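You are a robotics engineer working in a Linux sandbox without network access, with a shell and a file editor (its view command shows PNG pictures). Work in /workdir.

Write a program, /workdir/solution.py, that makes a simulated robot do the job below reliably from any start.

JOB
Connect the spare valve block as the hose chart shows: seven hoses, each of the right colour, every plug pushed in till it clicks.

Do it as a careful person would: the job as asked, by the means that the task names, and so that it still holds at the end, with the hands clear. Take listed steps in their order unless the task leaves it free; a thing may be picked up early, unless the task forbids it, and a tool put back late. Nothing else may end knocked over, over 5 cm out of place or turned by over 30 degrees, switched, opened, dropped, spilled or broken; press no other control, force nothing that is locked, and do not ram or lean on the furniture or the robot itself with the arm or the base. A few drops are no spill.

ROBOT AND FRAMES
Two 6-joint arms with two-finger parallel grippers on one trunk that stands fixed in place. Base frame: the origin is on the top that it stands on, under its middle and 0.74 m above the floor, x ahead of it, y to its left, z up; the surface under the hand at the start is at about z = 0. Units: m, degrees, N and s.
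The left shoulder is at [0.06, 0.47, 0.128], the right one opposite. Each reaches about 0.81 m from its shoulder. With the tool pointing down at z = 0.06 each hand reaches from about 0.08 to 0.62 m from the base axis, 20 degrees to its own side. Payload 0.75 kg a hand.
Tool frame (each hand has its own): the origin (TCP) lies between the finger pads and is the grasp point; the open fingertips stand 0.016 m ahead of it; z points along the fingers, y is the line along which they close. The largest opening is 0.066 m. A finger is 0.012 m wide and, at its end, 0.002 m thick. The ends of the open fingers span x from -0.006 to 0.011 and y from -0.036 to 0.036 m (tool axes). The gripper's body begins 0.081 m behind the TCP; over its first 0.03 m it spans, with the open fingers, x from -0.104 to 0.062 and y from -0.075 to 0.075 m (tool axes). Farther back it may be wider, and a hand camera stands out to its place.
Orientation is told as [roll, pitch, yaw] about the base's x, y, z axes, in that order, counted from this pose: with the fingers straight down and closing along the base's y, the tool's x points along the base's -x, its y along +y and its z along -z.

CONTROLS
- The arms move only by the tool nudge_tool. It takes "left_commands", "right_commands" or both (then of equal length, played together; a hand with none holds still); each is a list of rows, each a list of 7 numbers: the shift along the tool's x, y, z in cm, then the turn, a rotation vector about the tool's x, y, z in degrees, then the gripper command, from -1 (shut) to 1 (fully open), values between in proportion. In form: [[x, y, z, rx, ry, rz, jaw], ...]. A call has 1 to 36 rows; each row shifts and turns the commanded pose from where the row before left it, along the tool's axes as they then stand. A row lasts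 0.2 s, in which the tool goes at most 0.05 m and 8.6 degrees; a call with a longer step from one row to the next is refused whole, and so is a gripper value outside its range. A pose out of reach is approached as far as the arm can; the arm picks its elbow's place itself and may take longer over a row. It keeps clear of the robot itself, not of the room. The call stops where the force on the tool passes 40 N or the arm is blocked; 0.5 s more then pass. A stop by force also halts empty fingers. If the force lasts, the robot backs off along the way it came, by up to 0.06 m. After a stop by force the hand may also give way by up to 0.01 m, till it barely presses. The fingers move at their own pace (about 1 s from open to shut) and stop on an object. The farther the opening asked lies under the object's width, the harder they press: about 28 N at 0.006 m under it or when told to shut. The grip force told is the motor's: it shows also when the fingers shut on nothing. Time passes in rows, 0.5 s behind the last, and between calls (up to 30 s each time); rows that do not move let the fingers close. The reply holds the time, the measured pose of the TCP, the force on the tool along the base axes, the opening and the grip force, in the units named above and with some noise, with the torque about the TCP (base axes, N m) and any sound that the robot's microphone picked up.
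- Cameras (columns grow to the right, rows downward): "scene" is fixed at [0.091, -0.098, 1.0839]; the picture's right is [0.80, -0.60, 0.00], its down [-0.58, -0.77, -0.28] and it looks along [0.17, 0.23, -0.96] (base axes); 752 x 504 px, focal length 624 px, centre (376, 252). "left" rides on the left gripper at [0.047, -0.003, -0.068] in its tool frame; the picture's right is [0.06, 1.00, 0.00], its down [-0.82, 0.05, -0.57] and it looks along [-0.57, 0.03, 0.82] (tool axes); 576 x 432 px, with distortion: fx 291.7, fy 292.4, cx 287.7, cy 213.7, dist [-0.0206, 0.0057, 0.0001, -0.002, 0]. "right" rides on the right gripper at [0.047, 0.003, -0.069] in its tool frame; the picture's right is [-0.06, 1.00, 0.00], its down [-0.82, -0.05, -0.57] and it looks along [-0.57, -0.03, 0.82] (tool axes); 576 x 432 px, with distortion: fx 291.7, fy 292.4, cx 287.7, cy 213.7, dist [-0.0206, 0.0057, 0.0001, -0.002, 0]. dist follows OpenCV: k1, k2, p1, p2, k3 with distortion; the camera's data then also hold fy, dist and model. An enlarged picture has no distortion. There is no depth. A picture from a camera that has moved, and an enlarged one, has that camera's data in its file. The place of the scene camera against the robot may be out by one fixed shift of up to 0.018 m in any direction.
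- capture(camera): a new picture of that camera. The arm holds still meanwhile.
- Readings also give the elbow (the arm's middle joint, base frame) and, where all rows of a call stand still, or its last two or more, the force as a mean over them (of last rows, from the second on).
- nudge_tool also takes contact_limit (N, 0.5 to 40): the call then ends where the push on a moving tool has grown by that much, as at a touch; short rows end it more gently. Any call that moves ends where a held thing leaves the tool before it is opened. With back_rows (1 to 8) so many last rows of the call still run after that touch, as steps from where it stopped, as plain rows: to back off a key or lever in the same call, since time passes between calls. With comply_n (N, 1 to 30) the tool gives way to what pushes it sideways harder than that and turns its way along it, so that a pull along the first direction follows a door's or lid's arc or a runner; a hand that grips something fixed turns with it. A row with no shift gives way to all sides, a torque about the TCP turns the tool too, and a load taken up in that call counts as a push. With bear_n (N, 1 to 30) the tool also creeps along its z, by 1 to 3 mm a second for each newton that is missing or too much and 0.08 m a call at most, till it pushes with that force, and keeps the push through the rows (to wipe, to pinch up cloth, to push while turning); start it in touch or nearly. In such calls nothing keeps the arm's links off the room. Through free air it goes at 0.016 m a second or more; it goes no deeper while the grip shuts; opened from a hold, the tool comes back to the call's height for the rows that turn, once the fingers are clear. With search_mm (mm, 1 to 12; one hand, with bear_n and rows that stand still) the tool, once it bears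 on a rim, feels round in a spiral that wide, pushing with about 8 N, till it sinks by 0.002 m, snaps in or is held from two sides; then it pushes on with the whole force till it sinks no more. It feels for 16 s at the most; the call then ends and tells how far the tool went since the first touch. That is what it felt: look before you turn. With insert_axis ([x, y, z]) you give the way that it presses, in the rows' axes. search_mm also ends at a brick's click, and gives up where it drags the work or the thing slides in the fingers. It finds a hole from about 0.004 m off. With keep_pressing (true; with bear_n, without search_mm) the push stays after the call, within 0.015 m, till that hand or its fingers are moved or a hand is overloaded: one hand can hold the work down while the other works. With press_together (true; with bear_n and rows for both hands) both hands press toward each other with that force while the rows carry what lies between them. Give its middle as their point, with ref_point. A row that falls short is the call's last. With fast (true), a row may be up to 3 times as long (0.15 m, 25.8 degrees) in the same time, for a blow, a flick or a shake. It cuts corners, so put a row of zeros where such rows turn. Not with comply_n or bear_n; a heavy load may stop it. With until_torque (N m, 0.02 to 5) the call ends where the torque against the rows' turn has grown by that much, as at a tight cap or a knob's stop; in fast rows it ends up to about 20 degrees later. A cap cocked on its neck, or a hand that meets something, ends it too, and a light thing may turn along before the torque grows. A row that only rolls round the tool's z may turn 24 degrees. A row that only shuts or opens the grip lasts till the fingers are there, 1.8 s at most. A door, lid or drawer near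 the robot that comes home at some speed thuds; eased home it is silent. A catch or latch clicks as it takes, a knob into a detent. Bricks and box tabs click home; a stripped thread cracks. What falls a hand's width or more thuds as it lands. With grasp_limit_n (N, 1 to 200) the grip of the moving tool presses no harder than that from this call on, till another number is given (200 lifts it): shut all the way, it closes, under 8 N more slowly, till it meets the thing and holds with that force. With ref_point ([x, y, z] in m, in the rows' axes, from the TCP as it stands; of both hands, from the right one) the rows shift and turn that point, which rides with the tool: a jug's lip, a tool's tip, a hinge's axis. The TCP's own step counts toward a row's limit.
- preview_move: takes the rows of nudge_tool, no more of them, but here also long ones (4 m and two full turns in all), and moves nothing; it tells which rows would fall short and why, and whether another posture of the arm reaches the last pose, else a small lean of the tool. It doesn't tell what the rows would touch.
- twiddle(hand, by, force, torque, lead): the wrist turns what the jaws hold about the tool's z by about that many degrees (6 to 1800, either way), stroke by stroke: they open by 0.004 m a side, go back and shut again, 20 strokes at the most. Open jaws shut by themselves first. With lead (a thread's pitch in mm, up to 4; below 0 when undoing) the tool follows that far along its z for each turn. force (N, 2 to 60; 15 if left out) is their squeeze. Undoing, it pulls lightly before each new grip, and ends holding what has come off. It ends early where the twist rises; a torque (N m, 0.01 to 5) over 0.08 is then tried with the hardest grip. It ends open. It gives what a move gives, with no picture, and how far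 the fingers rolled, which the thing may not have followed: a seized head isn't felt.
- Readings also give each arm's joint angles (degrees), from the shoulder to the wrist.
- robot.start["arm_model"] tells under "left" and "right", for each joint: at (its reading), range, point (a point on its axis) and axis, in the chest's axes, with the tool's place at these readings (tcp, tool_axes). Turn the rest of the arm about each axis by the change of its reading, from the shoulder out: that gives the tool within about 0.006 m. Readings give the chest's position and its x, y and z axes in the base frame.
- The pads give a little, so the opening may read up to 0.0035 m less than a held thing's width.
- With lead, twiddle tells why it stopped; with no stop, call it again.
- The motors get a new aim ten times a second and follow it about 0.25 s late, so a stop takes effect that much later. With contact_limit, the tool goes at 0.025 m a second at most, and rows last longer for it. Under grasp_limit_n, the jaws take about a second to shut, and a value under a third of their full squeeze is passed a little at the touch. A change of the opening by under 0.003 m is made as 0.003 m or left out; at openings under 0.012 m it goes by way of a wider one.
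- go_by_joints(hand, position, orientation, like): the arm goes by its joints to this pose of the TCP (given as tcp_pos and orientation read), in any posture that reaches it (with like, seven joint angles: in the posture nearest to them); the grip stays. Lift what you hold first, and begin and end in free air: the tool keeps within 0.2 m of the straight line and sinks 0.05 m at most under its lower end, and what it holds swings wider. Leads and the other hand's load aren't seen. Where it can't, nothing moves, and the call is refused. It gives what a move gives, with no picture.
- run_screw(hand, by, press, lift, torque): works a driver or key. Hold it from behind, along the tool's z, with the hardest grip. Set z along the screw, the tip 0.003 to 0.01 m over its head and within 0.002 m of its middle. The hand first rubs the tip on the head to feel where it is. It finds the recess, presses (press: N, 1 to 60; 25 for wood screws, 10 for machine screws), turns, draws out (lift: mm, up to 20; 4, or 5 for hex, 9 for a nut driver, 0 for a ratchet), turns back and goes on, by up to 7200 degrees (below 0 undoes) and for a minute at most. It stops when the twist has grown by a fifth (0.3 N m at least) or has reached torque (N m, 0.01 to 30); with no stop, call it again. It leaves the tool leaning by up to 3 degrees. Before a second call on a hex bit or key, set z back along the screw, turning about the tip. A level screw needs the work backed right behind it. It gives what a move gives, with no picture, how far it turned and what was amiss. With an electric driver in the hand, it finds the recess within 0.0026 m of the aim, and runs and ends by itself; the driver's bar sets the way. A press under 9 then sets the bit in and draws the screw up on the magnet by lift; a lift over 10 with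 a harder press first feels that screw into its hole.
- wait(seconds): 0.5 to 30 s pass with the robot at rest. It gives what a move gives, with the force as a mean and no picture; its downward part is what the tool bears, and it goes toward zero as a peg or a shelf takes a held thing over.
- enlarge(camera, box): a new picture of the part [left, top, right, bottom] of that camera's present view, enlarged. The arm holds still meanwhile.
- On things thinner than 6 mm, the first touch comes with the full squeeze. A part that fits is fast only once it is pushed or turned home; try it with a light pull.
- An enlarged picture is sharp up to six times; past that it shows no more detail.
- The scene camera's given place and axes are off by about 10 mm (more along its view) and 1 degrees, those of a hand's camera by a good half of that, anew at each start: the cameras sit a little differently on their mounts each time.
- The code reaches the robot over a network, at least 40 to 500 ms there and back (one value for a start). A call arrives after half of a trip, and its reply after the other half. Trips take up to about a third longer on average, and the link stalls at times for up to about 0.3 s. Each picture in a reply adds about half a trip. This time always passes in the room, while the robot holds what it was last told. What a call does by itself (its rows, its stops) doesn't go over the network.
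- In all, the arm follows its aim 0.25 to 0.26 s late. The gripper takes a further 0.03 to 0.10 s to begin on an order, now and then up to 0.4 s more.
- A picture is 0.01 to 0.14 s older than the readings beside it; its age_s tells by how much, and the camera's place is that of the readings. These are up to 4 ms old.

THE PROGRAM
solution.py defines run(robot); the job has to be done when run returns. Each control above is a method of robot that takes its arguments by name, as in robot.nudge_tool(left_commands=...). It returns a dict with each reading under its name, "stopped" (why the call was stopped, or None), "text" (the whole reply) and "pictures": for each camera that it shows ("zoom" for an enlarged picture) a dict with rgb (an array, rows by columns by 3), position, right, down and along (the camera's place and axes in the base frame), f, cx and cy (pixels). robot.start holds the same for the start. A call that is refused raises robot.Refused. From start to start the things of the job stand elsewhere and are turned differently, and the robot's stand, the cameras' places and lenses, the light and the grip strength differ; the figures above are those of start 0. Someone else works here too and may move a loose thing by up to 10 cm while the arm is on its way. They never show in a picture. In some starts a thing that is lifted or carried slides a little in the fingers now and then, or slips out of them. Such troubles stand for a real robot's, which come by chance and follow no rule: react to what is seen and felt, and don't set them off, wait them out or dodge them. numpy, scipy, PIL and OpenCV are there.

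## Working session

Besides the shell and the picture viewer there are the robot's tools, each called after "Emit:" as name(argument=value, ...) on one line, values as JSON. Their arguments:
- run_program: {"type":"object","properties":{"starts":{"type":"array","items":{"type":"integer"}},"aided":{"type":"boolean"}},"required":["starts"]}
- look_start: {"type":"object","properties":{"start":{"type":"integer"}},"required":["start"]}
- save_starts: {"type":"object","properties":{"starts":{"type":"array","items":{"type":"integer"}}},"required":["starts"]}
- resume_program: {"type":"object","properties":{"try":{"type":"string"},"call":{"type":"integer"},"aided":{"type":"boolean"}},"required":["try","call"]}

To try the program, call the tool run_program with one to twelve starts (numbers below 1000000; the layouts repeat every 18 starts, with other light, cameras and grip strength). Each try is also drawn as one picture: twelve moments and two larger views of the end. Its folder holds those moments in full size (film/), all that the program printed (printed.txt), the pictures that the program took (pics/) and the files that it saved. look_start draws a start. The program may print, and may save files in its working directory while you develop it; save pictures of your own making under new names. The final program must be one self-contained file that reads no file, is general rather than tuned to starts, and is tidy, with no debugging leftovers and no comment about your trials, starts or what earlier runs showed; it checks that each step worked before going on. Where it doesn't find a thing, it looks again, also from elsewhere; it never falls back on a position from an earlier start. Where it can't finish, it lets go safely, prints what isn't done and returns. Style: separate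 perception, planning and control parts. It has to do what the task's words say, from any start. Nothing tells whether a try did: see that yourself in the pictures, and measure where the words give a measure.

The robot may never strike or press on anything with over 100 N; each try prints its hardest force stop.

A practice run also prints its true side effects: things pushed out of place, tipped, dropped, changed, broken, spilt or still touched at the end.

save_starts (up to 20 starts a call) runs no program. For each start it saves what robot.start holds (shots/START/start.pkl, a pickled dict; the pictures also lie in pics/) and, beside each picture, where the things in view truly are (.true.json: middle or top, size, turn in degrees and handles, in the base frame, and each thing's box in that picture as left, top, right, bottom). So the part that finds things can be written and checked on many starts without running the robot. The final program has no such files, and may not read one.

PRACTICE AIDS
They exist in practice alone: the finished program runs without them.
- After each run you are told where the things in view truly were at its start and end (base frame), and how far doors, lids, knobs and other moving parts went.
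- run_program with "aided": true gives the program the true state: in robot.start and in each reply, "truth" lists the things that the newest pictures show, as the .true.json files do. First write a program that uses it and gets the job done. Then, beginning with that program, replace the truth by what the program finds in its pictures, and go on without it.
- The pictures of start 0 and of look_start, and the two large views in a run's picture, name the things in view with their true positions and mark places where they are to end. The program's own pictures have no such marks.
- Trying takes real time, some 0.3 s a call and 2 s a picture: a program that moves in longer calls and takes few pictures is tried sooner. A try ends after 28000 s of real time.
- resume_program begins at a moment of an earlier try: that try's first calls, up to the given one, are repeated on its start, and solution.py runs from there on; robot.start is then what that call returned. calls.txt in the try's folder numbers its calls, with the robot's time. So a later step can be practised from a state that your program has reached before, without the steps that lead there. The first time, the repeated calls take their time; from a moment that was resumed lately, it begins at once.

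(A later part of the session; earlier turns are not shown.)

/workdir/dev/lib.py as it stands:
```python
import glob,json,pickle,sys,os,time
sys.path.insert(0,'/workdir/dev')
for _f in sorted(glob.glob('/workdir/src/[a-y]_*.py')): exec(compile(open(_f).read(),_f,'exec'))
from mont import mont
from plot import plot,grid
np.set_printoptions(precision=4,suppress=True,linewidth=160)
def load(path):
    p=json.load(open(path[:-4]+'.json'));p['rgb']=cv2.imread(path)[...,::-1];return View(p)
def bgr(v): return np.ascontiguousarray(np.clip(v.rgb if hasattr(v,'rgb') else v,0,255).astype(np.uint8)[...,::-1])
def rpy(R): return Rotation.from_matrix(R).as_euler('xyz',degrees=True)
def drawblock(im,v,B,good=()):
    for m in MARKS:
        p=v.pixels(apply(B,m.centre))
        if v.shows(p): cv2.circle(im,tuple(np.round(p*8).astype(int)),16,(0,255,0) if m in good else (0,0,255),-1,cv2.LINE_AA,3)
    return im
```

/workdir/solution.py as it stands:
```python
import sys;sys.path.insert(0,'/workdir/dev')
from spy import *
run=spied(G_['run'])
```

View /workdir/v/a.png

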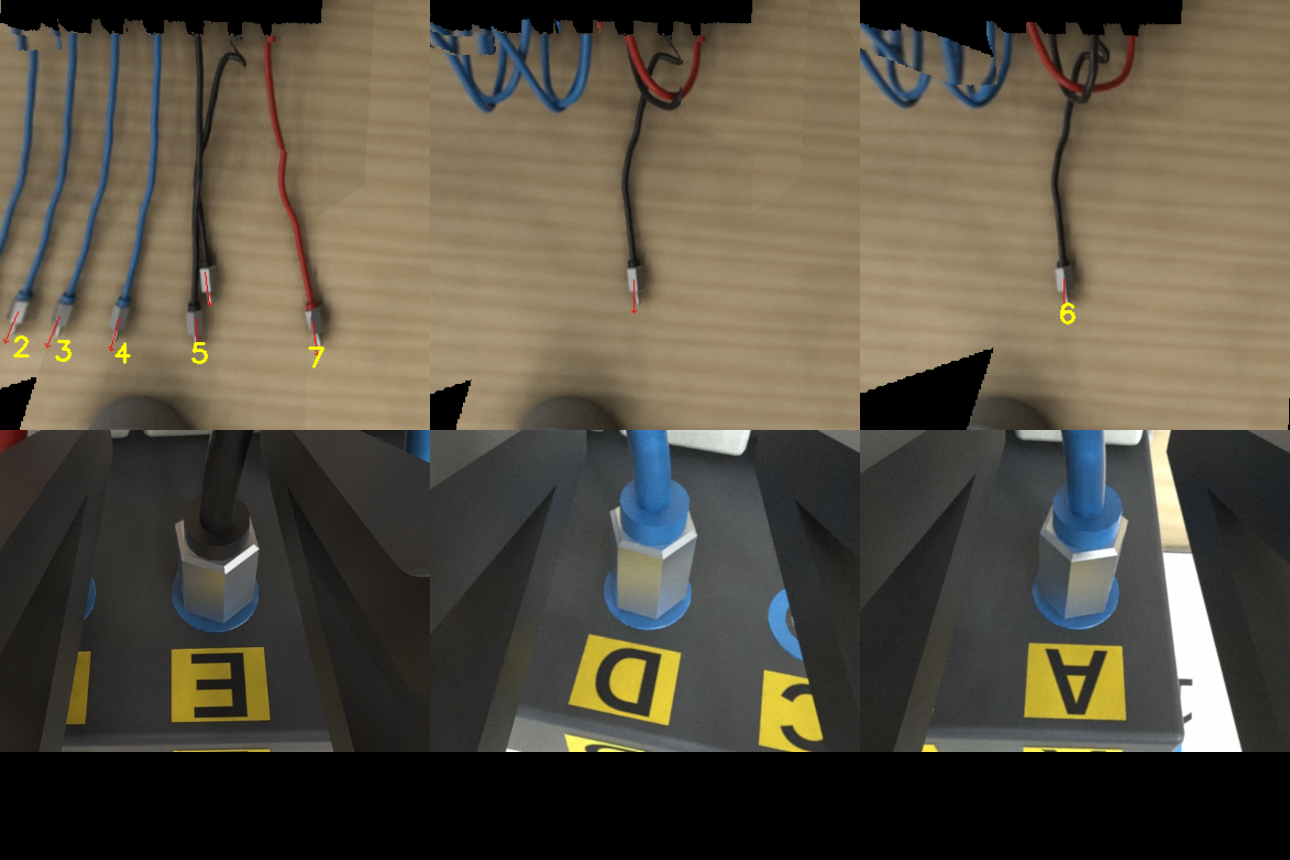

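```bash
cd /workdir && wc -l src/* && cat src/0_head.txt src/f_trace.py && cat build.py
```

```text
    7 src/0_head.txt
   85 src/a_geometry.py
  100 src/b_view.py
  139 src/c_block.py
  100 src/d_plugs.py
  167 src/e_fit.py
  131 src/f_trace.py
   76 src/g_chart.py
  104 src/k_plan.py
   82 src/m_kin.py
  218 src/n_arm.py
  275 src/p_hand.py
  214 src/r_job.py
 1698 total
"""Connects the valve block as its hose chart shows.

Each hand finds the block, calibrates itself against it and serves its own side. Every hose is first plugged into its
lower port and laid out on the table; then its loose end is brought round to the upper port. A plug is lined up with
its port by close pictures, slid in, and pushed by its collar till it clicks.
"""

# ----------------------------------------------------------------------------
# Perception: following hoses across several pictures
# ----------------------------------------------------------------------------

PLUG_TO_PLUG = HOSE_LENGTH - 2 * COLLAR_END
SEATED_PLUG = box_corners((-0.03, 0.0), (-0.009, 0.009), (-0.009, 0.009))
TRACE_STEPS = 30
UNSEEN = 0.45


class Survey:
    """Several pictures of the table, with the plugs that they show outside the filled ports."""

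    def __init__(self, block, filled):
        self.block, self.views, self.plugs = block, [], []
        self.solids = BLOCK_PARTS + [SEATED_PLUG + PORTS[port] for port in filled]

    def add(self, view, reach=0.33):
        for part in self.solids:
            view.hide(apply(inverse(view.camera) @ self.block, part))
        view.materials = materials(view)
        self.views.append(view)
        found = detect_plugs(view, view.camera[:3, 3] + 0.08 * unit(view.camera[:3, 2] * [1, 1, 0]), reach)
        merged = []
        for plug in sorted(self.plugs + found, key=lambda p: -p.score):
            if not any(np.linalg.norm(apply(inverse(other.frame), plug.centre) / [0.024, 0.012, 1]) < 1 for other in merged):
                merged.append(plug)
        self.plugs = merged

    def ridge(self, points, across, colour):
        """How much a hose of this colour seems to pass through each point, by the views that see it."""
        probes = points + np.array([0, -0.008, 0.008])[:, None, None] * across
        total, weights, best = 0.0, 0.0, 0.0
        for view in self.views:
            values, seen = view.sample(apply(inverse(view.camera), probes), view.materials)
            values, seen = values[..., COLOURS.index(colour)], seen.all(0)
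            ridge = np.maximum(values[0] - 0.35 * values[1:].sum(0), 0) * seen
            weight = seen / np.linalg.norm(points - view.camera[:3, 3], axis=1) ** 4
            total, weights, best = total + ridge * weight, weights + weight, np.maximum(best, ridge)
        return np.where(weights > 0, (best + total / np.maximum(weights, 1e-9)) / 2, UNSEEN)

    def crowding(self, frame):
        """How much lies where the fingers have to go to take a plug in this pose, from 0 to 1."""
        grid = plane_grid(np.array([-0.004, 0.0, -0.003]), *np.eye(3)[:2], 0.008, 0.018, 0.002)
        points = apply(frame, grid[abs(grid[:, 0, 1]) > 0.013])
        amounts = []
        for view in self.views:
            values, seen = view.sample(apply(inverse(view.camera), points), view.materials)
            if seen.all():
                amounts.append(np.minimum(1.0, values[..., :3].max(-1) + 0.5 * values[..., 3]).mean(1).max())
        return float(min(amounts, default=0.5))

    def trace(self, frame, colour, beam=600):
        """Likely courses of the hose that leaves a plug in this pose: their points, last headings and scores."""
        step, turns = HOSE_LENGTH / TRACE_STEPS, np.radians([-30, -18, -9, 0, 9, 18, 30])
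        paths = apply(frame, [[[COLLAR_END, 0, 0]]])
        headings, scores = np.radians([heading(-frame[:3, 0])]), np.zeros(1)
        for k in range(TRACE_STEPS):
            parents = np.repeat(np.arange(len(scores)), len(turns))
            bends = np.tile(turns, len(scores))
            headings = headings[parents] + bends
            along = np.c_[np.cos(headings), np.sin(headings), np.zeros(len(headings))]
            points = paths[parents, -1] + step * along
            points[:, 2] = HOSE_RADIUS + (frame[2, 3] - HOSE_RADIUS) * (1 + np.cos(np.pi * min(1, k * step / 0.15))) / 2
            scores = scores[parents] + self.ridge(points, np.cross(UP, along), colour) - 2.5 * bends ** 2
            order = np.argsort(-scores)
            cells = np.c_[points[order, :2] / 0.003, headings[order] / 0.3].round().astype(int) @ [1000003, 1009, 1]
            keep = order[np.sort(np.unique(cells, return_index=True)[1])[:beam]]
            paths = np.concatenate([paths[parents[keep]], points[keep, None]], 1)
            headings, scores = headings[keep], scores[keep]
        return paths, np.degrees(headings), scores / TRACE_STEPS


def link(courses, plug):
    """The best of these courses that ends in the plug's collar, and its score."""
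    paths, headings, scores = courses
    miss = apply(inverse(plug.frame), paths[:, -1]) - [COLLAR_END, 0, 0]
    penalty = (miss[:, 0] / 0.05) ** 2 + (miss[:, 1] / 0.025) ** 2 + (wrap(headings - plug.yaw) / 120) ** 2
    best = np.argmax(scores - penalty)
    return paths[best], float((scores - penalty)[best])


def seated_frame(block, port):
    return block @ pose(PORTS[port] - [HEX_HALF, 0, 0])


def sort_plugs(survey, roots, last_seen):
    """Tell the loose ends of the hoses in the ports `roots` (port: colour) from the ends of free hoses.

    Returns the loose ends by port, and the free ends, each with the course of its hose.
    """
    plugs = [plug for plug in survey.plugs if plug.score > 0.6]
    courses = [survey.trace(plug.frame, plug.colour) for plug in plugs]
    pairs = []
    for port, colour in roots.items():
        from_port = survey.trace(seated_frame(survey.block, port), colour)
        for i, plug in enumerate(plugs):
            if plug.colour == colour:
                moved = np.linalg.norm(apply(inverse(survey.block), plug.centre) - last_seen.get(port, np.inf))
                known = np.exp(-(moved / 0.025) ** 2)
                pairs.append((link(from_port, plug)[1] + 0.3 * known + plug.score - 0.8, port, i))
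    for i, j in itertools.combinations(range(len(plugs)), 2):
        if plugs[i].colour == plugs[j].colour:
            both = (link(courses[i], plugs[j])[1] + link(courses[j], plugs[i])[1]) / 2
            pairs.append((both + min(plugs[i].score, plugs[j].score) - 0.8, i, j))
    partners = {}
    for _, a, b in best_matching([pair for pair in pairs if pair[0] > 0.4]):
        partners[a], partners[b] = b, a
    tails, free = {port: plugs[partners[port]] for port in roots if port in partners}, []
    for i, plug in enumerate(plugs):
        if i in partners:
            if partners[i] not in roots:
                free.append((plug, link(courses[i], plugs[partners[i]])[0]))
            continue
        tied = any(colour == plug.colour and port not in tails and np.linalg.norm(
            plug.centre - seated_frame(survey.block, port)[:3, 3]) < PLUG_TO_PLUG + 0.02 for port, colour in roots.items())
        if plug.score > 0.72 and plug.score + courses[i][2].max() > 1.3 and not tied:
            free.append((plug, courses[i][0][np.argmax(courses[i][2])]))
    return tails, free


def best_matching(pairs):
    """Of (score, a, b), the set with the highest total in which nothing occurs twice."""
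    if not pairs:
        return []
    ends = list({end for pair in pairs for end in pair[1:]})
    uses = np.array([[end in pair[1:] for pair in pairs] for end in ends], float)
    chosen = milp([-pair[0] for pair in pairs], integrality=1, bounds=(0, 1), constraints=(uses, 0, 1)).x
    return [pair for pair, used in zip(pairs, chosen) if used > 0.5]


import glob,sys
parts=[open(f).read().strip('\n') for f in sorted(glob.glob('/workdir/src/[a-y]_*.py'))]
head=open('/workdir/src/0_head.txt').read()
open('/workdir/solution.py','w').write(head+'\n\n\n'.join(parts)+'\n')
```

```bash
cd /workdir && cat src/r_job.py
```

```text
# ----------------------------------------------------------------------------
# The job
# ----------------------------------------------------------------------------

HOSE_VIEWS = ([(0.25, 0.16), (0.26, 0.29)], [(0.27, 0.42)], [(0.2, 0.23), (0.4, 0.24), (0.4, 0.37)], [(0.3, 0.53), (0.26, 0.03)])
TAIL_VIEWS = ([(0.23, 0.12), (0.23, 0.23)], [(0.28, 0.34), (0.28, 0.01), (0.32, 0.17)])
ATTEMPTS = 5
DOUBTFUL, LAST_RESORT = 2.4, 3.6


class Job:
    def __init__(self, robot):
        self.robot = robot
        self.hands = [Hand(robot, "left"), Hand(robot, "right")]
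        self.active = self.hands[0]
        self.chart = {}
        self.home, self.started = set(), {}
        self.last_seen, self.misses, self.route = {}, [], []

    @property
    def filled(self):
        return self.home | set(self.started)

    def use(self, hand):
        """Make this the working hand, with the other one out of its way."""
        if hand is not self.active:
            self.active.park()
            self.active = hand
        if hand.block is None:
            hand.calibrate()

    def hand_for(self, lower):
        return self.hands[int(PORTS[lower][1] + PORTS[self.chart[lower][0]][1] < 0)]

    def prepare(self):
        """Calibrate both hands while the block is bare, and read the chart with whichever camera can."""
        for hand in self.hands[::-1]:
            try:
                self.use(hand)
                self.chart = self.chart or next(filter(None, map(read_chart, hand.chart_views())), {})
            except Setback as setback:
                print(f"preparing the {hand.side} hand: {setback}")
        if not self.chart:
            self.active.park()
            self.chart = read_chart(View(self.robot.capture(camera="scene")["pictures"]["scene"])) or {}

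    def look_for(self, hand, views, choose):
        """Survey the table, from more places if need be, till a choice can be made among its plugs."""
        survey = Survey(hand.block, self.filled)
        roots = {port: colour for port, (upper, colour) in self.chart.items()
                 if port in self.filled and upper not in self.filled}
        for places in views:
            for place in places:
                hand.survey(survey, *place)
            tails, free = sort_plugs(survey, roots, self.last_seen)
            self.last_seen.update({port: apply(inverse(hand.block), plug.centre) for port, plug in tails.items()})
            cost, plug = min(choose(survey, tails, free), key=lambda option: option[0], default=(np.inf, None))
            if cost < (np.inf if places is views[-1] else 1.2 + 0.6 * views.index(places)):
                return plug
        raise Setback("no plug was found that the hand can take")

    def best_grip(self, hand, frame, route):
        """Cost and lean of the best way to take a plug that lets the arm go along its route; no lean if there is none."""
        above = hand.chain.within_reach(viewing_pose(frame))
        options = [(DOUBTFUL if clearance(above, hand.block) > 0.006 else np.inf, None)]
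        for rank, lean in enumerate(LEANS):
            tool = frame @ grip_pose(lean)
            room = min(clearance(pose(height * UP) @ tool, hand.block) for height in (0.0, 0.045))
            if room > 0.006 and np.isfinite(hand.ease(above, tool, *hand.along(route(frame), inverse(grip_pose(lean))))):
                options.append((0.1 * rank + 2 * ramp(room, 0.025, 0.006), lean))
        return min(options, key=lambda option: option[0])

    def lean_for(self, hand, frame, route):
        lean = self.best_grip(hand, frame, route)[1]
        if lean is None:
            raise Setback("the hand has no room to take hold")
        return lean

    def misses_at(self, plug):
        return sum(np.linalg.norm(place - plug.centre) < 0.02 for place in self.misses)

    def grip_cost(self, hand, plug, route):
        return self.best_grip(hand, plug.frame, route)[0] + 1.2 * self.misses_at(plug)

    def fetch_hose(self, hand, port):
        """Take a free hose of the port's colour by one plug, and lay it out before the port."""
        ports = [name for name in self.chart if self.hand_for(name) is hand]
        mouth, tail = hand.mouth(port), tail_places(hand.block, ports, hand.sign)[port]
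        colour = self.chart[port][1]

        def route(frame):
            return laying_route(frame, mouth, tail, hand)

        def plugs(survey, _, free):
            return [(self.grip_cost(hand, plug, route) + hose_cost(plug, course, survey.crowding(plug.frame), hand.sign), plug)
                    for plug, course in free if plug.colour == colour]

        def plugs_or_drags(survey, tails, free):
            drags = [Drag(survey, course, steps, hand.sign) for plug, course in free if plug.colour == colour for steps in (3, 6)]
            return plugs(survey, tails, free) + [
                (LAST_RESORT + self.grip_cost(hand, drag, drag.route) + 1.5 * survey.crowding(drag.frame), drag) for drag in drags]
        choice = self.look_for(hand, HOSE_VIEWS, plugs_or_drags)
        if isinstance(choice, Drag):
            self.drag(hand, choice)
            choice = self.look_for(hand, HOSE_VIEWS, plugs)
        self.take(hand, choice, route)
        self.route = rising_route(mouth)

    def drag(self, hand, drag):
        """Shift a hose whose plugs cannot be gripped where they lie."""
        self.misses.append(drag.centre)
        lean = self.lean_for(hand, drag.frame, drag.route)
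        hand.travel(pose(0.045 * UP) @ drag.frame @ grip_pose(lean))
        hand.pick(drag.frame, lean, widths=HOSE_WIDTHS)
        self.route = [drag.frame] + drag.route(drag.frame)
        hand.go(*hand.along(self.route[1:], hand.held), still=1, shift=0.015)
        hand.let_go()

    def fetch_tail(self, hand, lower):
        """Take the loose end of the hose in a lower port, and bring it round to its upper port."""
        root, mouth = seated_frame(hand.block, lower), hand.mouth(self.chart[lower][0])

        def route(frame):
            return looping_route(frame, root, mouth, hand)

        def choose(_, tails, __):
            return [(self.grip_cost(hand, tails[lower], route), tails[lower])] if lower in tails else []
        self.take(hand, self.look_for(hand, TAIL_VIEWS, choose), route)

    def take(self, hand, plug, route):
        """Pick a plug up and carry it along its route."""
        missed = self.misses_at(plug)
        self.misses.append(plug.centre)
        frame, crowding = hand.sight(plug, self.filled)
        lean = self.lean_for(hand, frame, route)
        frame = hand.locate(frame, lean)
        hand.pick(frame, lean, narrow=(crowding > 0.5) != (missed % 2 == 1))
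        self.misses.pop()
        self.route = [pose(0.005 * UP) @ frame] + route(frame)
        hand.carry(*hand.along(self.route[1:], hand.held), still=1)

    def connect(self, lower, port):
        """One attempt to get a plug of the hose that belongs to a lower port home in one of its two ports."""
        hand = self.hand_for(lower)
        try:
            self.use(hand)
            if port in self.started:
                hand.return_to(self.started[port][0])
            else:
                (self.fetch_hose if port == lower else self.fetch_tail)(hand, lower)
                self.started[port] = hand.start_plug(hand.rolled(hand.mouth(port)))
            hand.push_home(*self.started[port])
            self.home.add(port)
            hand.confirm(self.started.pop(port)[0])
            hand.let_go()
        except Setback as setback:
            print(f"port {port}: {setback}")
            if isinstance(setback, FellOut):
                self.started.pop(port, None)
                self.home.discard(port)
            self.recover()

    def recover(self):
        """Take what the working hand still holds back to the start of its route, let go and lift the hand clear."""
        hand = self.active
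        try:
            if hand.holding:
                plug = hand.tool @ hand.held
                nearest = np.argmin([np.linalg.norm(frame[:3, 3] - plug[:3, 3]) for frame in self.route])
                drawn = pose(-0.03 * plug[:3, 0] * (nearest > 0)) @ hand.tool
                hand.go(drawn, *hand.along(self.route[nearest::-1], hand.held), still=1, shift=0.03)
        except Setback as setback:
            print(f"putting a plug down: {setback}")
        try:
            hand.let_go()
        except Setback as setback:
            print(f"lifting the hand: {setback}")

    def work(self):
        """Fill the lower row, then the upper one, each hand from the middle of the block outward."""
        lowers = sorted(self.chart, key=lambda name: (self.hands.index(self.hand_for(name)), abs(PORTS[name][1])))
        uppers = sorted(lowers, key=lambda name: (-self.hands.index(self.hand_for(name)), abs(PORTS[self.chart[name][0]][1])))
        steps = 2 * [(lower, lower) for lower in lowers] + 2 * [(lower, self.chart[lower][0]) for lower in uppers]
        for lower, port in 2 * steps:
            for _ in range(ATTEMPTS):
                if port not in self.home and (port == lower or lower in self.home):
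                    self.connect(lower, port)

    def finish(self):
        """Withdraw the working hand and tell what is left undone."""
        for _ in range(2):
            try:
                self.active.park()
                break
            except Setback as setback:
                print(f"withdrawing the hand: {setback}")
                self.recover()
        if not self.chart:
            print("Not done: the hose chart could not be read, so no hose is connected.")
        elif self.home != set(PORTS):
            print("Not done: no plug is home in port " + ", ".join(sorted(set(PORTS) - self.home)) + ".")
        else:
            print("Done: " + ", ".join(f"{lower}-{upper} {colour}" for lower, (upper, colour) in self.chart.items()) + ".")


def run(robot):
    job = Job(robot)
    try:
        job.prepare()
        job.work()
    except (Setback, robot.Refused, ValueError, cv2.error) as error:
        print(f"The work had to stop: {error}")
        job.recover()
    job.finish()
```

```bash
cd /workdir && cat dev/data.py dev/driver.py dev/spy.py dev/ed.py; ls; ls tries 2>/dev/null | tail -20
```

```text
from exp import *
def unpack(d):
    v=View.__new__(View);v.__dict__.update(d);v.rgb=v.rgb.astype(np.float32);return v
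def survey(s):
    d=pickle.load(open(glob.glob(f'/workdir/runs/02[01]_start{s}/data.pkl')[0],'rb'))
    for a in d.values():
        a['views']=[unpack(v) for v in a['views']];arm=a['arm'];a['mount']=mount=arm['given_mount']@small_pose(arm['mount_error'])
        for v in a['views']:
            v.hidden=np.zeros(v.rgb.shape[:2],np.uint8)
            for sg in (-1,1): v.hide(apply(inverse(mount),finger_corners(0.066,sg)))
    return d
def true_plugs(s):
    out={}
    for f in glob.glob(f'/workdir/shots/{s}/pics/*.true.json'):
        col=None
        for t in json.load(open(f))['things']:
            if 'air hose' in t['name']: col=t['name'].split()[0]
            if t['name']=='hose plug': out[tuple(t['centre'])]=(t['yaw']+90,t['tilt'],col)
    return out
def ortho(v,x0,x1,y0,y1,step=0.001,z=0.007):
    g=plane_grid(np.array([(x0+x1)/2,(y0+y1)/2,z]),np.array([0,-1.,0]),np.array([-1.,0,0]),(y1-y0)/2,(x1-x0)/2,step)
    im,ok=v.sample(apply(inverse(v.camera),g));return im*ok[...,None]
def tile(ims,c,out='/workdir/v/a.png'):
    h=max(i.shape[0] for i in ims);w=max(i.shape[1] for i in ims);r=(len(ims)+c-1)//c
    M=np.zeros((r*h,c*w,3),np.uint8)
    for k,i in enumerate(ims): M[k//c*h:k//c*h+i.shape[0],k%c*w:k%c*w+i.shape[1]]=i
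    cv2.imwrite(out,M)
def drawplug(im,v,P,col=(0,255,0),k=1):
    pts,tan=plug_edges(inverse(P)[:3,3])
    for p,t in zip(pts,tan):
        q=((v.pixels(apply(P,[p-t*.3,p+t*.3]))+.5)*k-.5)*8
        cv2.line(im,tuple(q[0].astype(int)),tuple(q[1].astype(int)),col,1,cv2.LINE_AA,3)
    return im
def closeups(s,run='022'):
    D=pickle.load(open(f'/workdir/runs/{run}_start{s}/data.pkl','rb'))
    for d in D: d['v']=unpack(d['v'])
    return D
def crop(v,P,w=400,h=500,gamma=.7,R=0.032):
    k=h/(2*R/P[2,3]*v.focal[0]);im=cv2.resize(bgr(np.clip((v.rgb/255)**gamma*255,0,255)),None,fx=k,fy=k,interpolation=cv2.INTER_CUBIC);drawplug(im,v,P,k=k)
    c=(v.pixels(P[:3,3])*k).astype(int);im=cv2.copyMakeBorder(im,h,h,w,w,0);return im[c[1]+h//2:c[1]+h+h//2,c[0]+w//2:c[0]+w+w//2]
def offline(run,n):
    class U(pickle.Unpickler):
        def persistent_load(s,p): return None
    return U(open(f'/workdir/runs/{run}/ck_{n}.pkl','rb')).load()[0]
def surveys(run):
    out=[]
    for d in pickle.load(open(f'/workdir/runs/{run}/data.pkl','rb')):
        if d['tag']=='survey': out.append(d)
    return out
def resurvey(d):
    S=Survey(d['block'],d['roots']);S.solids=d.get('solids',S.solids)
    for v in d['views']: S.add(unpack(v))
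    return S
def draw_survey(S,tails,free,k=.7,box=(0.0,0.65,-0.55,0.55)):
    x0,x1,y0,y1=box;im=None
    for v in S.views:
        o=ortho(v,*box);g=plane_grid(np.array([(x0+x1)/2,(y0+y1)/2,0]),np.array([0,-1.,0]),np.array([-1.,0,0]),(y1-y0)/2,(x1-x0)/2,0.001)
        dist=np.where(o.sum(-1)>0,np.linalg.norm(g-v.camera[:3,3],axis=-1),9)
        if im is None: im,best=o,dist
        else: m=dist<best;im[m]=o[m];best=np.minimum(best,dist)
    im=bgr(im);px=lambda P:(int((y1-P[1])*1000),int((x1-P[0])*1000))
    for p in S.plugs:
        if p.score>0.6: cv2.arrowedLine(im,px(p.centre),px(apply(p.frame,[0.03,0,0])),(0,0,255),1)
    for p,c in free:
        cv2.polylines(im,[np.array([px(q) for q in c])],False,(0,255,0),1);cv2.putText(im,'%.2f'%p.score,px(p.centre+[0,-0.01,0]),0,0.55,(255,0,255),2)
    for n,p in tails.items(): cv2.putText(im,n,px(p.centre+[-0.04,0.005,0]),0,0.8,(0,255,255),2)
    return cv2.resize(im,None,fx=k,fy=k,interpolation=cv2.INTER_AREA)
import sys;sys.path.insert(0,'/workdir/dev')
from spy import *
run=spied(G_['run'])
from exp import *
import lib,traceback,functools
G_=lib.__dict__
OUT=[];DETAIL=[]
CHART={'1':('C','blue'),'2':('A','blue'),'3':('D','blue'),'4':('B','blue'),'5':('G','black'),'6':('E','black'),'7':('F','red')}
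def dp(*a): DETAIL.append(' '.join(map(str,a)))
def pack(v):
    d=dict(v.__dict__);d['rgb']=v.rgb.astype(np.uint8);d.pop('materials',0);return d
_last=[None,None]
def packed(v):
    if _last[0] is not v: _last[:]=[v,pack(v)]
    return _last[1]
def mm(x): return (np.asarray(x)*1000).round(1)
def wrapf(name,after,owner=None):
    f=getattr(owner,name) if owner else G_[name]
    f=getattr(f,'_orig',f)
    def g(*a,**k):
        r=f(*a,**k);after(r,*a,**k);return r
    g._orig=f
    if owner: setattr(owner,name,g)
    else: G_[name]=g
ROBOT=[None]
def ncall(): r=ROBOT[0];return len(r.log)-1+r.__dict__.get('base',0)
def _fit(r,v,g,sp,sunk=0):
    e=inverse(g)@r[0];dp('   #%d'%len(OUT),'call',ncall(),'fit q %.2f'%r[1],mm(e[:3,3]),rpy(e[:3,:3]).round(1));OUT.append(dict(tag='fit',sunk=sunk,v=packed(v),guess=g,P=r[0],q=r[1],spread=sp))
def _ring(r,v,m):
    dp('   ring',None if r is None else mm((inverse(m)@r)[:3,3]))
def _press(r,h,mouth,point,n,adv):
    dp('   press',n,mm(apply(inverse(mouth)@h.tool,point)),(h.force@mouth[:3,:3]).round(0),round(h.gap*1000,1),h.reply.get('heard',''),'STOP' if r else '')
def _creep(r,h,t):
    d=difference(h.tool,t[-1]);dp('   creep err',mm(d[:3]),np.degrees(d[3:]).round(1),'F',h.force)
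def _exam(r,h,*a):
    e=inverse(r[0])@r[1];dp('   tip',mm(apply(e,[STEM_TIP,0,0])),'collar',mm(apply(e,[COLLAR_END,0,0])),'clicked',h.clicked)
def _send(r,h,*a,**k):
    if r: dp('   stop:',r[:110])
def _look(r,job,h,*a): dp('  chose',*((r.colour,mm(r.centre),round(r.yaw),'score %.2f'%r.score) if isinstance(r,Plug) else ('DRAG',mm(r.centre),mm(r.shift))))
def _loose(r,v,f): dp('  loose',mm(r[:3,3]),rpy(r[:3,:3]).round(),'flat' if r is f else 'RAISED')
def _chart(r,v): dp('  chart',r==CHART);OUT.append(dict(tag='chart',v=pack(v)))
def _cal(r,c,v): dp('  calib',c.arm.side,len(c.sightings),None if c.block is None else mm(c.block[:3,3]),np.degrees(c.arm.offsets).round(1))
def _sight(r,h,*a): dp('  crowding %.2f'%r[1])
wrapf('add',_cal,Calibration);wrapf('sight',_sight,Hand)
wrapf('fit_loose_plug',_loose);wrapf('read_chart',_chart)
def _sort(r,S,roots,ls):
    dp('  tails',{k:(*(p.centre[:2]*1000).round().astype(int).tolist(),round(p.yaw)) for k,p in r[0].items()},'missing',[k for k in roots if k not in r[0]],'free',len(r[1]))
    OUT.append(dict(tag='survey',views=[pack(v) for v in S.views],block=S.block,solids=S.solids,roots=dict(roots),last=dict(ls)))
def _conn(r,job,lower,port):
    dp('==',port,'home' if port in job.home else 'FAILED','call',ncall(),'t',job.active.reply['time_s']);checkpoint(ROBOT[0],None,job)
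wrapf('fit_plug',_fit);wrapf('fit_ring',_ring);wrapf('press',_press,Arm);wrapf('creep',_creep,Arm);wrapf('examine',_exam,Hand);wrapf('send',_send,Arm)
wrapf('look_for',_look,Job);wrapf('sort_plugs',_sort);wrapf('connect',_conn,Job)
def _print(*a): print(*a);dp('!!',*a)
G_['print']=_print
def spied(main):
    def run(robot):
        robot=ROBOT[0]=Log(robot);t=time.time()
        try: main(robot)
        except Exception: traceback.print_exc(file=sys.stdout)
        finally:
            robot.save();pickle.dump(OUT,open('data.pkl','wb'));open('detail.txt','w').write('\n'.join(DETAIL)+'\n')
    return run
class _P(pickle.Pickler):
    def persistent_id(s,o): return 'robot' if isinstance(o,Log) else None
def checkpoint(robot,tag,*objs):
    n=ncall()
    with open(f'ck_{n}.pkl','wb') as f: _P(f).dump(objs)
    if tag: print('CK',n,tag)
def resume(robot,run,n):
    class U(pickle.Unpickler):
        def persistent_load(s,p): return robot
    robot.base=n
    return U(open(f'/workdir/runs/{run}/ck_{n}.pkl','rb')).load()
def sub(f,a,b):
    s=open('/workdir/src/'+f).read();assert s.count(a)==1,(f,a,s.count(a));open('/workdir/src/'+f,'w').write(s.replace(a,b))
def span(f,a,b,new):
    s=open('/workdir/src/'+f).read();i=s.index(a);j=s.index(b,i) if b else len(s);open('/workdir/src/'+f,'w').write(s[:i]+new+s[j:])
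build.py
dev
pics
runs
shots
solution.py
src
src_031
src_032
start0
v
```

```bash
cd /workdir && cat src/a_geometry.py src/b_view.py src/c_block.py src/d_plugs.py
```

```text
import itertools

import cv2
import numpy as np
from scipy import ndimage
from scipy.optimize import least_squares, linear_sum_assignment, milp
from scipy.spatial.transform import Rotation

# ----------------------------------------------------------------------------
# Geometry
# ----------------------------------------------------------------------------

TOOL_DOWN = np.diag([-1.0, 1.0, -1.0])
UP = np.array([0.0, 0.0, 1.0])


def unit(v):
    return np.asarray(v, float) / np.linalg.norm(v)


def turn(vector):
    return Rotation.from_rotvec(vector).as_matrix()


def turn_vector(matrix):
    return Rotation.from_matrix(matrix).as_rotvec()


def euler(roll, pitch, yaw):
    return Rotation.from_euler("xyz", [roll, pitch, yaw], degrees=True).as_matrix()


def pose(position=(0, 0, 0), rotation=np.eye(3)):
    matrix = np.eye(4)
    matrix[:3, :3], matrix[:3, 3] = rotation, position
    return matrix


def level(position, yaw, roll=0.0):
    return pose(position, euler(roll, 0, yaw))


def unrolled(frame, up=UP):
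    """A frame turned about its x till its z is nearest to the given direction."""
    left = unit(np.cross(up, frame[:3, 0]))
    return pose(frame[:3, 3], np.array([frame[:3, 0], left, np.cross(frame[:3, 0], left)]).T)


def small_pose(six):
    return pose(six[:3], turn(six[3:]))


def inverse(matrix):
    return pose(-matrix[:3, :3].T @ matrix[:3, 3], matrix[:3, :3].T)


def apply(matrix, points):
    return np.asarray(points, float) @ matrix[:3, :3].T + matrix[:3, 3]


def difference(to, of):
    """Shift and turn, in the outer frame, that take one pose to another."""
    return np.r_[to[:3, 3] - of[:3, 3], turn_vector(to[:3, :3] @ of[:3, :3].T)]


def box_corners(xs, ys, zs):
    return np.array(list(itertools.product(xs, ys, zs)), float)


def ramp(values, zero, one):
    return np.clip((values - zero) / (one - zero), 0, 1)


def wrap(degrees):
    return (degrees + 180.0) % 360.0 - 180.0


def heading(vector):
    return np.degrees(np.arctan2(vector[1], vector[0]))


def direction(degrees):
    return np.array([np.cos(np.radians(degrees)), np.sin(np.radians(degrees)), 0.0])


# ----------------------------------------------------------------------------
# Perception: pictures
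# ----------------------------------------------------------------------------

class View:
    """One picture with its lens model and the camera pose that the robot reports."""

    def __init__(self, picture):
        self.rgb = np.asarray(picture["rgb"], np.float32)
        axes = np.array([picture["right"], picture["down"], picture["along"]]).T
        self.reported = pose(picture["position"], Rotation.from_matrix(axes).as_matrix())
        self.focal = np.array([picture["f"], picture.get("fy", picture["f"])])
        self.centre = np.array([picture["cx"], picture["cy"]]) - 0.5
        self.dist = np.asarray(picture.get("dist", np.zeros(5)), float)
        self.size = np.array(self.rgb.shape[1::-1])
        self.camera = self.reported
        self.hidden = np.zeros(self.rgb.shape[:2], np.uint8)

    def _distort(self, x, y):
        k1, k2, p1, p2, _ = self.dist
        r2 = np.minimum(x * x + y * y, 4.0)
        gain = 1 + k1 * r2 + k2 * r2 * r2
        return np.stack([x * gain + 2 * p1 * x * y + p2 * (r2 + 2 * x * x),
                         y * gain + p1 * (r2 + 2 * y * y) + 2 * p2 * x * y], -1)

    def pixels(self, points):
        """Pixels of points given in the camera's frame."""
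        depth = np.maximum(points[..., 2], 1e-4)
        return self._distort(points[..., 0] / depth, points[..., 1] / depth) * self.focal + self.centre

    def rays(self, pixels):
        """Directions (of depth one) in the camera's frame through these pixels."""
        seen = (np.asarray(pixels, float) - self.centre) / self.focal
        ideal = seen.copy()
        for _ in range(4):
            ideal += seen - self._distort(ideal[..., 0], ideal[..., 1])
        return np.concatenate([ideal, np.ones(ideal.shape[:-1] + (1,))], -1)

    def shows(self, pixels, margin=0):
        return np.all((pixels >= margin) & (pixels <= self.size - 1 - margin), -1)

    def hide(self, corners):
        """Mark the outline of a convex body, its corners given in the camera's frame, as hiding what lies behind."""
        points = (corners[:, None, None] + np.linspace(0, 1, 9)[:, None] * (corners - corners[:, None])[:, :, None])
        points = points[points[..., 2] > 0.01]
        if len(points):
            pixels = np.clip(points[:, :2] / points[:, 2:] * self.focal + self.centre, -3e4, 3e4)
            cv2.fillConvexPoly(self.hidden, cv2.convexHull(np.round(pixels).astype(np.int32)), 1)

    def sample(self, points, image=None):
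        """The picture's values at a grid of camera-frame points, and where they are valid."""
        pixels = self.pixels(points).astype(np.float32)
        image = self.rgb if image is None else image
        hidden = cv2.remap(self.hidden, pixels, None, cv2.INTER_NEAREST, borderValue=1)
        values = cv2.remap(image, pixels, None, cv2.INTER_LINEAR, borderMode=cv2.BORDER_REPLICATE)
        return values, (hidden == 0) & (points[..., 2] > 0.01)


def log_colour(rgb):
    return np.log(rgb + np.float32(14.0))


def blueness(rgb):
    logs = log_colour(rgb)
    return logs[..., 2] - logs[..., 0]


def yellowness(rgb):
    logs = log_colour(rgb)
    return (logs[..., 0] + logs[..., 1]) / 2 - logs[..., 2]


def redness(rgb):
    logs = log_colour(rgb)
    return logs[..., 0] - logs[..., 1]


def lightness(rgb):
    return log_colour(rgb).mean(-1)


def plane_grid(centre, across, along, half_width, half_height, step):
    """Points of a rectangle in space, as rows by columns by 3."""
    columns = np.arange(-round(half_width / step), round(half_width / step) + 1) * step
    rows = np.arange(-round(half_height / step), round(half_height / step) + 1) * step
    return centre + columns[None, :, None] * across + rows[:, None, None] * along


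def peak(score):
    """Sub-pixel (column, row) and height of a score map's maximum; None if it lies on the border."""
    row, column = np.unravel_index(np.argmax(score), score.shape)
    if not (0 < row < score.shape[0] - 1 and 0 < column < score.shape[1] - 1):
        return None

    def vertex(a, b, c):
        return 0.5 * (a - c) / min(a - 2 * b + c, -1e-9)
    return (np.array([column + vertex(*score[row, column - 1:column + 2]),
                      row + vertex(*score[row - 1:row + 2, column])]), float(score[row, column]))


# ----------------------------------------------------------------------------
# Perception: the valve block
# Its frame: origin in the mouth of port 4, x into the ports, y to the left, z up.
# ----------------------------------------------------------------------------

PITCH = 0.034
LOWER_ROW_HEIGHT = 0.034
UPPER_ROW = np.array([0.0555, 0.0, 0.0655])
NUMBERS, LETTERS = "1234567", "ABCDEFG"
PORTS = {name: np.array([0.0, (3 - i) * PITCH, 0.0]) + UPPER_ROW * (row is LETTERS)
         for row in (NUMBERS, LETTERS) for i, name in enumerate(row)}
BLOCK_PARTS = [box_corners((-0.007, 0.098), (-0.141, 0.141), (-0.034, -0.029)),
               box_corners((0.0, 0.08), (-0.131, 0.131), (-0.034, 0.016)),
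               box_corners((0.0, 0.08), (-0.12, 0.12), (0.0, 0.03)),
               box_corners((0.0555, 0.082), (-0.123, 0.123), (0.0, 0.098))]
LATTICE = np.array([[[0.0, -i * PITCH, 0.0] + UPPER_ROW * row for i in range(-6, 7)] for row in (0, 1)])
MARK_STEP = 0.0005


class Mark:
    """A flat feature of the block that can be matched in a picture."""

    def __init__(self, kind, port, offset, on_top=False):
        self.kind, self.port = kind, port
        self.centre = PORTS[port] + offset
        self.across = np.array([0.0, 1.0, 0.0])
        self.along = np.array([1.0, 0.0, 0.0]) if on_top else UP
        self.normal = UP if on_top else np.array([-1.0, 0.0, 0.0])
        self.channel = {"ring": blueness, "yellow": yellowness, "white": lightness, "button": redness}[kind]
        self.half = {"ring": (0.011, 0.011), "button": (0.006, 0.006)}.get(kind, (0.012, 0.0095))
        x, y, _ = np.moveaxis(plane_grid(0, *np.eye(3)[:2], *self.half, MARK_STEP), -1, 0)
        radius = np.hypot(x, y)
        inside = {"ring": np.minimum(0.009 - radius, radius - 0.0055),
                  "button": 0.003 - radius}.get(kind, np.minimum(0.009 - abs(x), 0.0072 - abs(y)))
        self.template = np.clip(0.5 + inside / 0.001, 0, 1).astype(np.float32)

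    def match(self, view, block, reach):
        """Pixel and quality of this mark near where the block's pose (in the camera) puts it."""
        centre = apply(block, self.centre)
        if -unit(centre) @ block[:3, :3] @ self.normal < 0.25 or not view.shows(view.pixels(centre), 4):
            return None
        grid = plane_grid(self.centre, self.across, self.along, self.half[0] + reach, self.half[1] + reach, MARK_STEP)
        patch = self.channel(view.sample(apply(block, grid))[0])
        if self.kind in ("yellow", "white"):
            patch = cv2.morphologyEx(patch, cv2.MORPH_CLOSE, np.ones((9, 9), np.uint8))
        found = peak(cv2.matchTemplate(patch, self.template, cv2.TM_CCOEFF_NORMED))
        if found is None or found[1] < 0.8:
            return None
        shift = found[0] * MARK_STEP - reach
        return view.pixels(apply(block, self.centre + shift[0] * self.across + shift[1] * self.along)), found[1]


MARKS = ([Mark("ring", port, 0.0) for port in PORTS]
         + [Mark("yellow", port, [0, 0, 0.0192]) for port in LETTERS]
         + [Mark("yellow", port, [0.0118, 0, 0.030], on_top=True) for port in LETTERS]
         + [Mark("white", port, [0, 0, -0.0192]) for port in NUMBERS]
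         + [Mark("button", port, [0.0383, 0, 0.0285], on_top=True) for port in NUMBERS])


def fit_block(view, guess, points, pixels, spread, noise=0.5):
    """Robust pose of the block in the camera from matched points, held loosely to the guess."""
    points, pixels = np.array(points), np.array(pixels)
    pivot = pose(points.mean(0))

    def moved(six):
        return guess @ pivot @ small_pose(six) @ inverse(pivot)

    def misfit(six):
        return np.r_[((view.pixels(apply(moved(six), points)) - pixels) / noise).ravel(), six / spread]
    six = np.zeros(6)
    for scale in (20.0, 2.0):
        six = least_squares(misfit, six, loss="cauchy", f_scale=scale, x_scale=spread, max_nfev=25).x
    block = moved(six)
    return block, np.linalg.norm(view.pixels(apply(block, points)) - pixels, axis=1)


def track_block(view, guess, reach=0.013):
    """Refine the block's pose in the camera. Returns it with the marks that agree, or None."""
    block, spread = guess, np.array([0.01] * 3 + [0.04] * 3)
    for reach in (reach, 0.004):
        found = [(mark, mark.match(view, block, reach)) for mark in MARKS]
        found = [(mark, hit[0]) for mark, hit in found if hit]
        if len(found) < 4:
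            return None
        block, errors = fit_block(view, block, [m.centre for m, _ in found], [p for _, p in found], spread)
    good = [mark for (mark, _), error in zip(found, errors) if error < 1.5]
    return (block, good) if len(good) >= 4 else None


def ring_centres(view):
    """Pixels of the closed blue rings in a picture."""
    blue = cv2.GaussianBlur(blueness(view.rgb), (0, 0), 0.7)
    centres = []
    for level in np.median(blue) + np.arange(0.2, 1.3, 0.15):
        contours, tree = cv2.findContours((blue > level).astype(np.uint8), cv2.RETR_CCOMP, cv2.CHAIN_APPROX_NONE)
        for contour, links in zip(contours, tree[0] if contours else []):
            area = cv2.contourArea(contour)
            if links[2] < 0 or not 60 < area < 6000 or not 0.15 < cv2.contourArea(contours[links[2]]) / area < 0.7:
                continue
            centre, axes, _ = cv2.fitEllipse(contour)
            if abs(area / (np.pi / 4 * axes[0] * axes[1]) - 1) < 0.06 and all(
                    np.linalg.norm(c - centre) > 4 for c in centres):
                centres.append(np.array(centre))
    return np.array(centres).reshape(-1, 2)


def ring_lattice(view, rings):
    """The best fit of two overlong rows of ports to these rings: its pose in the camera and which of its ports match."""
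    rays, turned = view.rays(rings), view.camera[:3, :3].T
    gaps = np.linalg.norm(rings[:, None] - rings, axis=2) + np.eye(len(rings)) * 1e6
    spread, fits = np.array([0.03] * 3 + [0.15] * 3), []
    for seed, row in itertools.product(np.argsort(np.linalg.norm(rings - rings.mean(0), axis=1))[:6], (0.0, 1.0)):
        pair = np.c_[rays[seed], -rays[np.argmin(gaps[seed])]]
        depth = abs(np.linalg.lstsq(pair, PITCH * turned[:, 1], rcond=None)[0][0])
        lattice = pose(rays[seed] * depth - turned @ UPPER_ROW * row, turned)
        for gate in (0.4, 0.4, 0.25, 0.15, 0.1):
            distance = np.linalg.norm(view.pixels(apply(lattice, LATTICE))[..., None, :] - rings, axis=-1)
            matched = distance.min(-1) < gate * gaps[seed].min()
            if matched.sum() >= 3:
                lattice, _ = fit_block(view, lattice, LATTICE[matched], rings[distance.argmin(-1)[matched]], spread, 2.0)
        fits.append((lattice, matched))
    return max(fits, key=lambda fit: fit[1].any(1).all() * len(set(np.nonzero(fit[1])[1])) + fit[1].sum())


def find_block(view, guess=None):
    """The block's pose in the camera with the marks that agree; None if it is not clear where its rows end."""
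    rings = ring_centres(view)
    if len(rings) < 5:
        return None
    lattice, matched = ring_lattice(view, rings)
    upper = LATTICE[1] + box_corners([0.0], (-0.011, 0.011), (-0.011, 0.011))[:, None]
    absent = view.sample(apply(lattice, upper))[1].all(0) & ~matched.any(0)
    options = []
    for first in range(len(NUMBERS)):
        block, columns = lattice @ pose(LATTICE[0, first + 3]), slice(first, first + len(NUMBERS))
        doubt = 2 * (matched.sum() - matched[:, columns].sum()) + absent[columns].sum()
        options.append((doubt + (0 if guess is None else abs((inverse(guess) @ block)[1, 3]) / 0.008), block))
    best, second = sorted(options, key=lambda option: option[0])[:2]
    return track_block(view, best[1]) if second[0] - best[0] >= 1 else None
# ----------------------------------------------------------------------------
# Perception: plugs and hoses on the table
# A plug's frame: origin in the middle of its hexagon, x toward the tip of its stem.
# ----------------------------------------------------------------------------

COLOURS = ("blue", "black", "red")
HOSE_LENGTH = 0.246
PLUG_HEIGHT = 0.007
CELL = 0.001


def disc(radius):
    return cv2.getStructuringElement(cv2.MORPH_ELLIPSE, (2 * radius + 1, 2 * radius + 1))


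def wood_colour(view):
    """The table's log colour in this picture: the median of what looks like wood."""
    rgb = view.rgb[::4, ::4][view.hidden[::4, ::4] == 0]
    woody = (blueness(rgb) < -0.12) & (blueness(rgb) > -0.9) & (abs(redness(rgb) - 0.17) < 0.2) & (lightness(rgb) > 4.0)
    return np.median(log_colour(rgb[woody] if woody.sum() > 200 else rgb), axis=0)


def materials(view):
    """How much each pixel looks like blue, black and red hose and like bare metal, from 0 to 1."""
    logs = cv2.GaussianBlur(log_colour(view.rgb), (0, 0), 0.6) - wood_colour(view)
    cool, warm, light = logs[..., 2] - logs[..., 0], logs[..., 0] - logs[..., 1], logs.mean(-1)
    blue, red = ramp(cool, 0.55, 0.85), ramp(warm, 0.35, 0.65)
    plain = (1 - blue) * (1 - red)
    black = ramp(light, -0.75, -1.1) * plain
    metal = np.minimum(1, ramp(cool, 0.06, 0.22) + 0.3 * ramp(light, -0.35, -0.65)) * plain * ramp(light, -1.5, -1.1)
    return np.dstack([blue, black, red, metal]).astype(np.float32)


class TableMap:
    """A picture's materials laid out on the table, one cell to the millimetre; rows run along x."""

    def __init__(self, view, centre, reach):
        self.corner = np.asarray(centre[:2]) - round(reach / CELL) * CELL
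        grid = plane_grid(np.r_[centre[:2], PLUG_HEIGHT], np.eye(3)[1], np.eye(3)[0], reach, reach, CELL)
        self.layers, seen = view.sample(apply(inverse(view.camera), grid), view.materials)
        rays = view.camera[:3, 3] - grid
        self.seen = seen & (rays[..., 2] > 0.42 * np.linalg.norm(rays, axis=-1))
        self.layers[..., 1] = np.minimum(1.0, 1.3 * cv2.morphologyEx(self.layers[..., 1], cv2.MORPH_CLOSE, disc(3)))
        self.layers[..., 3] = cv2.morphologyEx(self.layers[..., 3], cv2.MORPH_OPEN, disc(2))
        self.layers *= self.seen[..., None]

    def blurred(self, sigma):
        return cv2.GaussianBlur(self.layers, (0, 0), sigma / CELL)

    def at(self, image, points):
        cells = np.clip(np.rint((points - self.corner) / CELL).astype(int), 0, len(image) - 1)
        return image[cells[..., 0], cells[..., 1]]


class Plug:
    def __init__(self, frame, colour, score):
        self.frame, self.colour, self.score = frame, colour, score

    @property
    def centre(self):
        return self.frame[:3, 3]

    @property
    def yaw(self):
        return heading(self.frame[:3, 0])


def detect_plugs(view, centre, reach):
    """Plugs that lie within reach of a place: a metal body with a hose running from one of its ends."""
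    table = TableMap(view, centre, reach)
    fine, soft = table.blurred(0.0012), table.blurred(0.0025)
    hose_near = cv2.dilate(soft[..., :3].max(-1), np.ones((41, 41), np.uint8))
    spots = np.argwhere(((soft[..., 3] > 0.5) & (hose_near > 0.5) & (table.blurred(0.012)[..., 3] < 0.6))[::2, ::2])
    spots = spots * 2 * CELL + table.corner
    yaws = np.arange(0, 360, 7.5)
    axes = np.array([euler(0, 0, yaw)[:2, :2] for yaw in yaws])

    def probe(image, *offsets):
        return table.at(image, spots[None, :, None] + (np.array(offsets) * 0.001 @ axes.transpose(0, 2, 1)).swapaxes(0, 1)[:, None])
    body = probe(soft[..., 3], (-7, 0), (0, 0), (7, 0), (0, 3), (0, -3)).mean(0)
    stem = probe(fine[..., 3], (14, 0), (18, 0)).mean(0)
    hose = probe(fine[..., :3], (-15, 0), (-20, 0), (-25, 0), (-30, 0), (-36, 0)).mean(0)
    beside_body = [probe(soft[..., 3], (-5, 14 * s), (6, 13 * s), (20, 10 * s)).mean(0) for s in (1, -1)]
    beside_hose = [probe(fine[..., :3], (-24, 9 * s), (-32, 9 * s)).mean(0) for s in (1, -1)]
    ahead = probe(cv2.dilate(fine[..., :3], disc(5)), (2, 0), (8, 0), (14, 0)).mean(0)
    seen = probe(table.seen, (12, 0), (0, 8), (0, -8), (-25, 7), (-25, -7)).all(0)

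    def clear(sides):
        return 1 - 0.55 * np.minimum(*sides) - 0.45 * np.maximum(*sides)
    metal = (0.8 * body + 0.2 * stem) * clear(beside_body) * seen
    scores = np.sqrt(np.maximum(0, metal[..., None] * hose * clear(beside_hose) * (1 - 0.7 * ahead)))
    plugs = []
    while scores.size and scores.max() > 0.55:
        spot, yaw, colour = np.unravel_index(np.argmax(scores), scores.shape)
        frame = pose(np.r_[spots[spot], PLUG_HEIGHT], euler(0, 0, yaws[yaw]))
        plugs.append(Plug(frame, COLOURS[colour], float(scores.max())))
        scores[np.linalg.norm((spots - spots[spot]) @ axes[yaw] / [0.022, 0.011], axis=1) < 1] = 0
    return plugs
```

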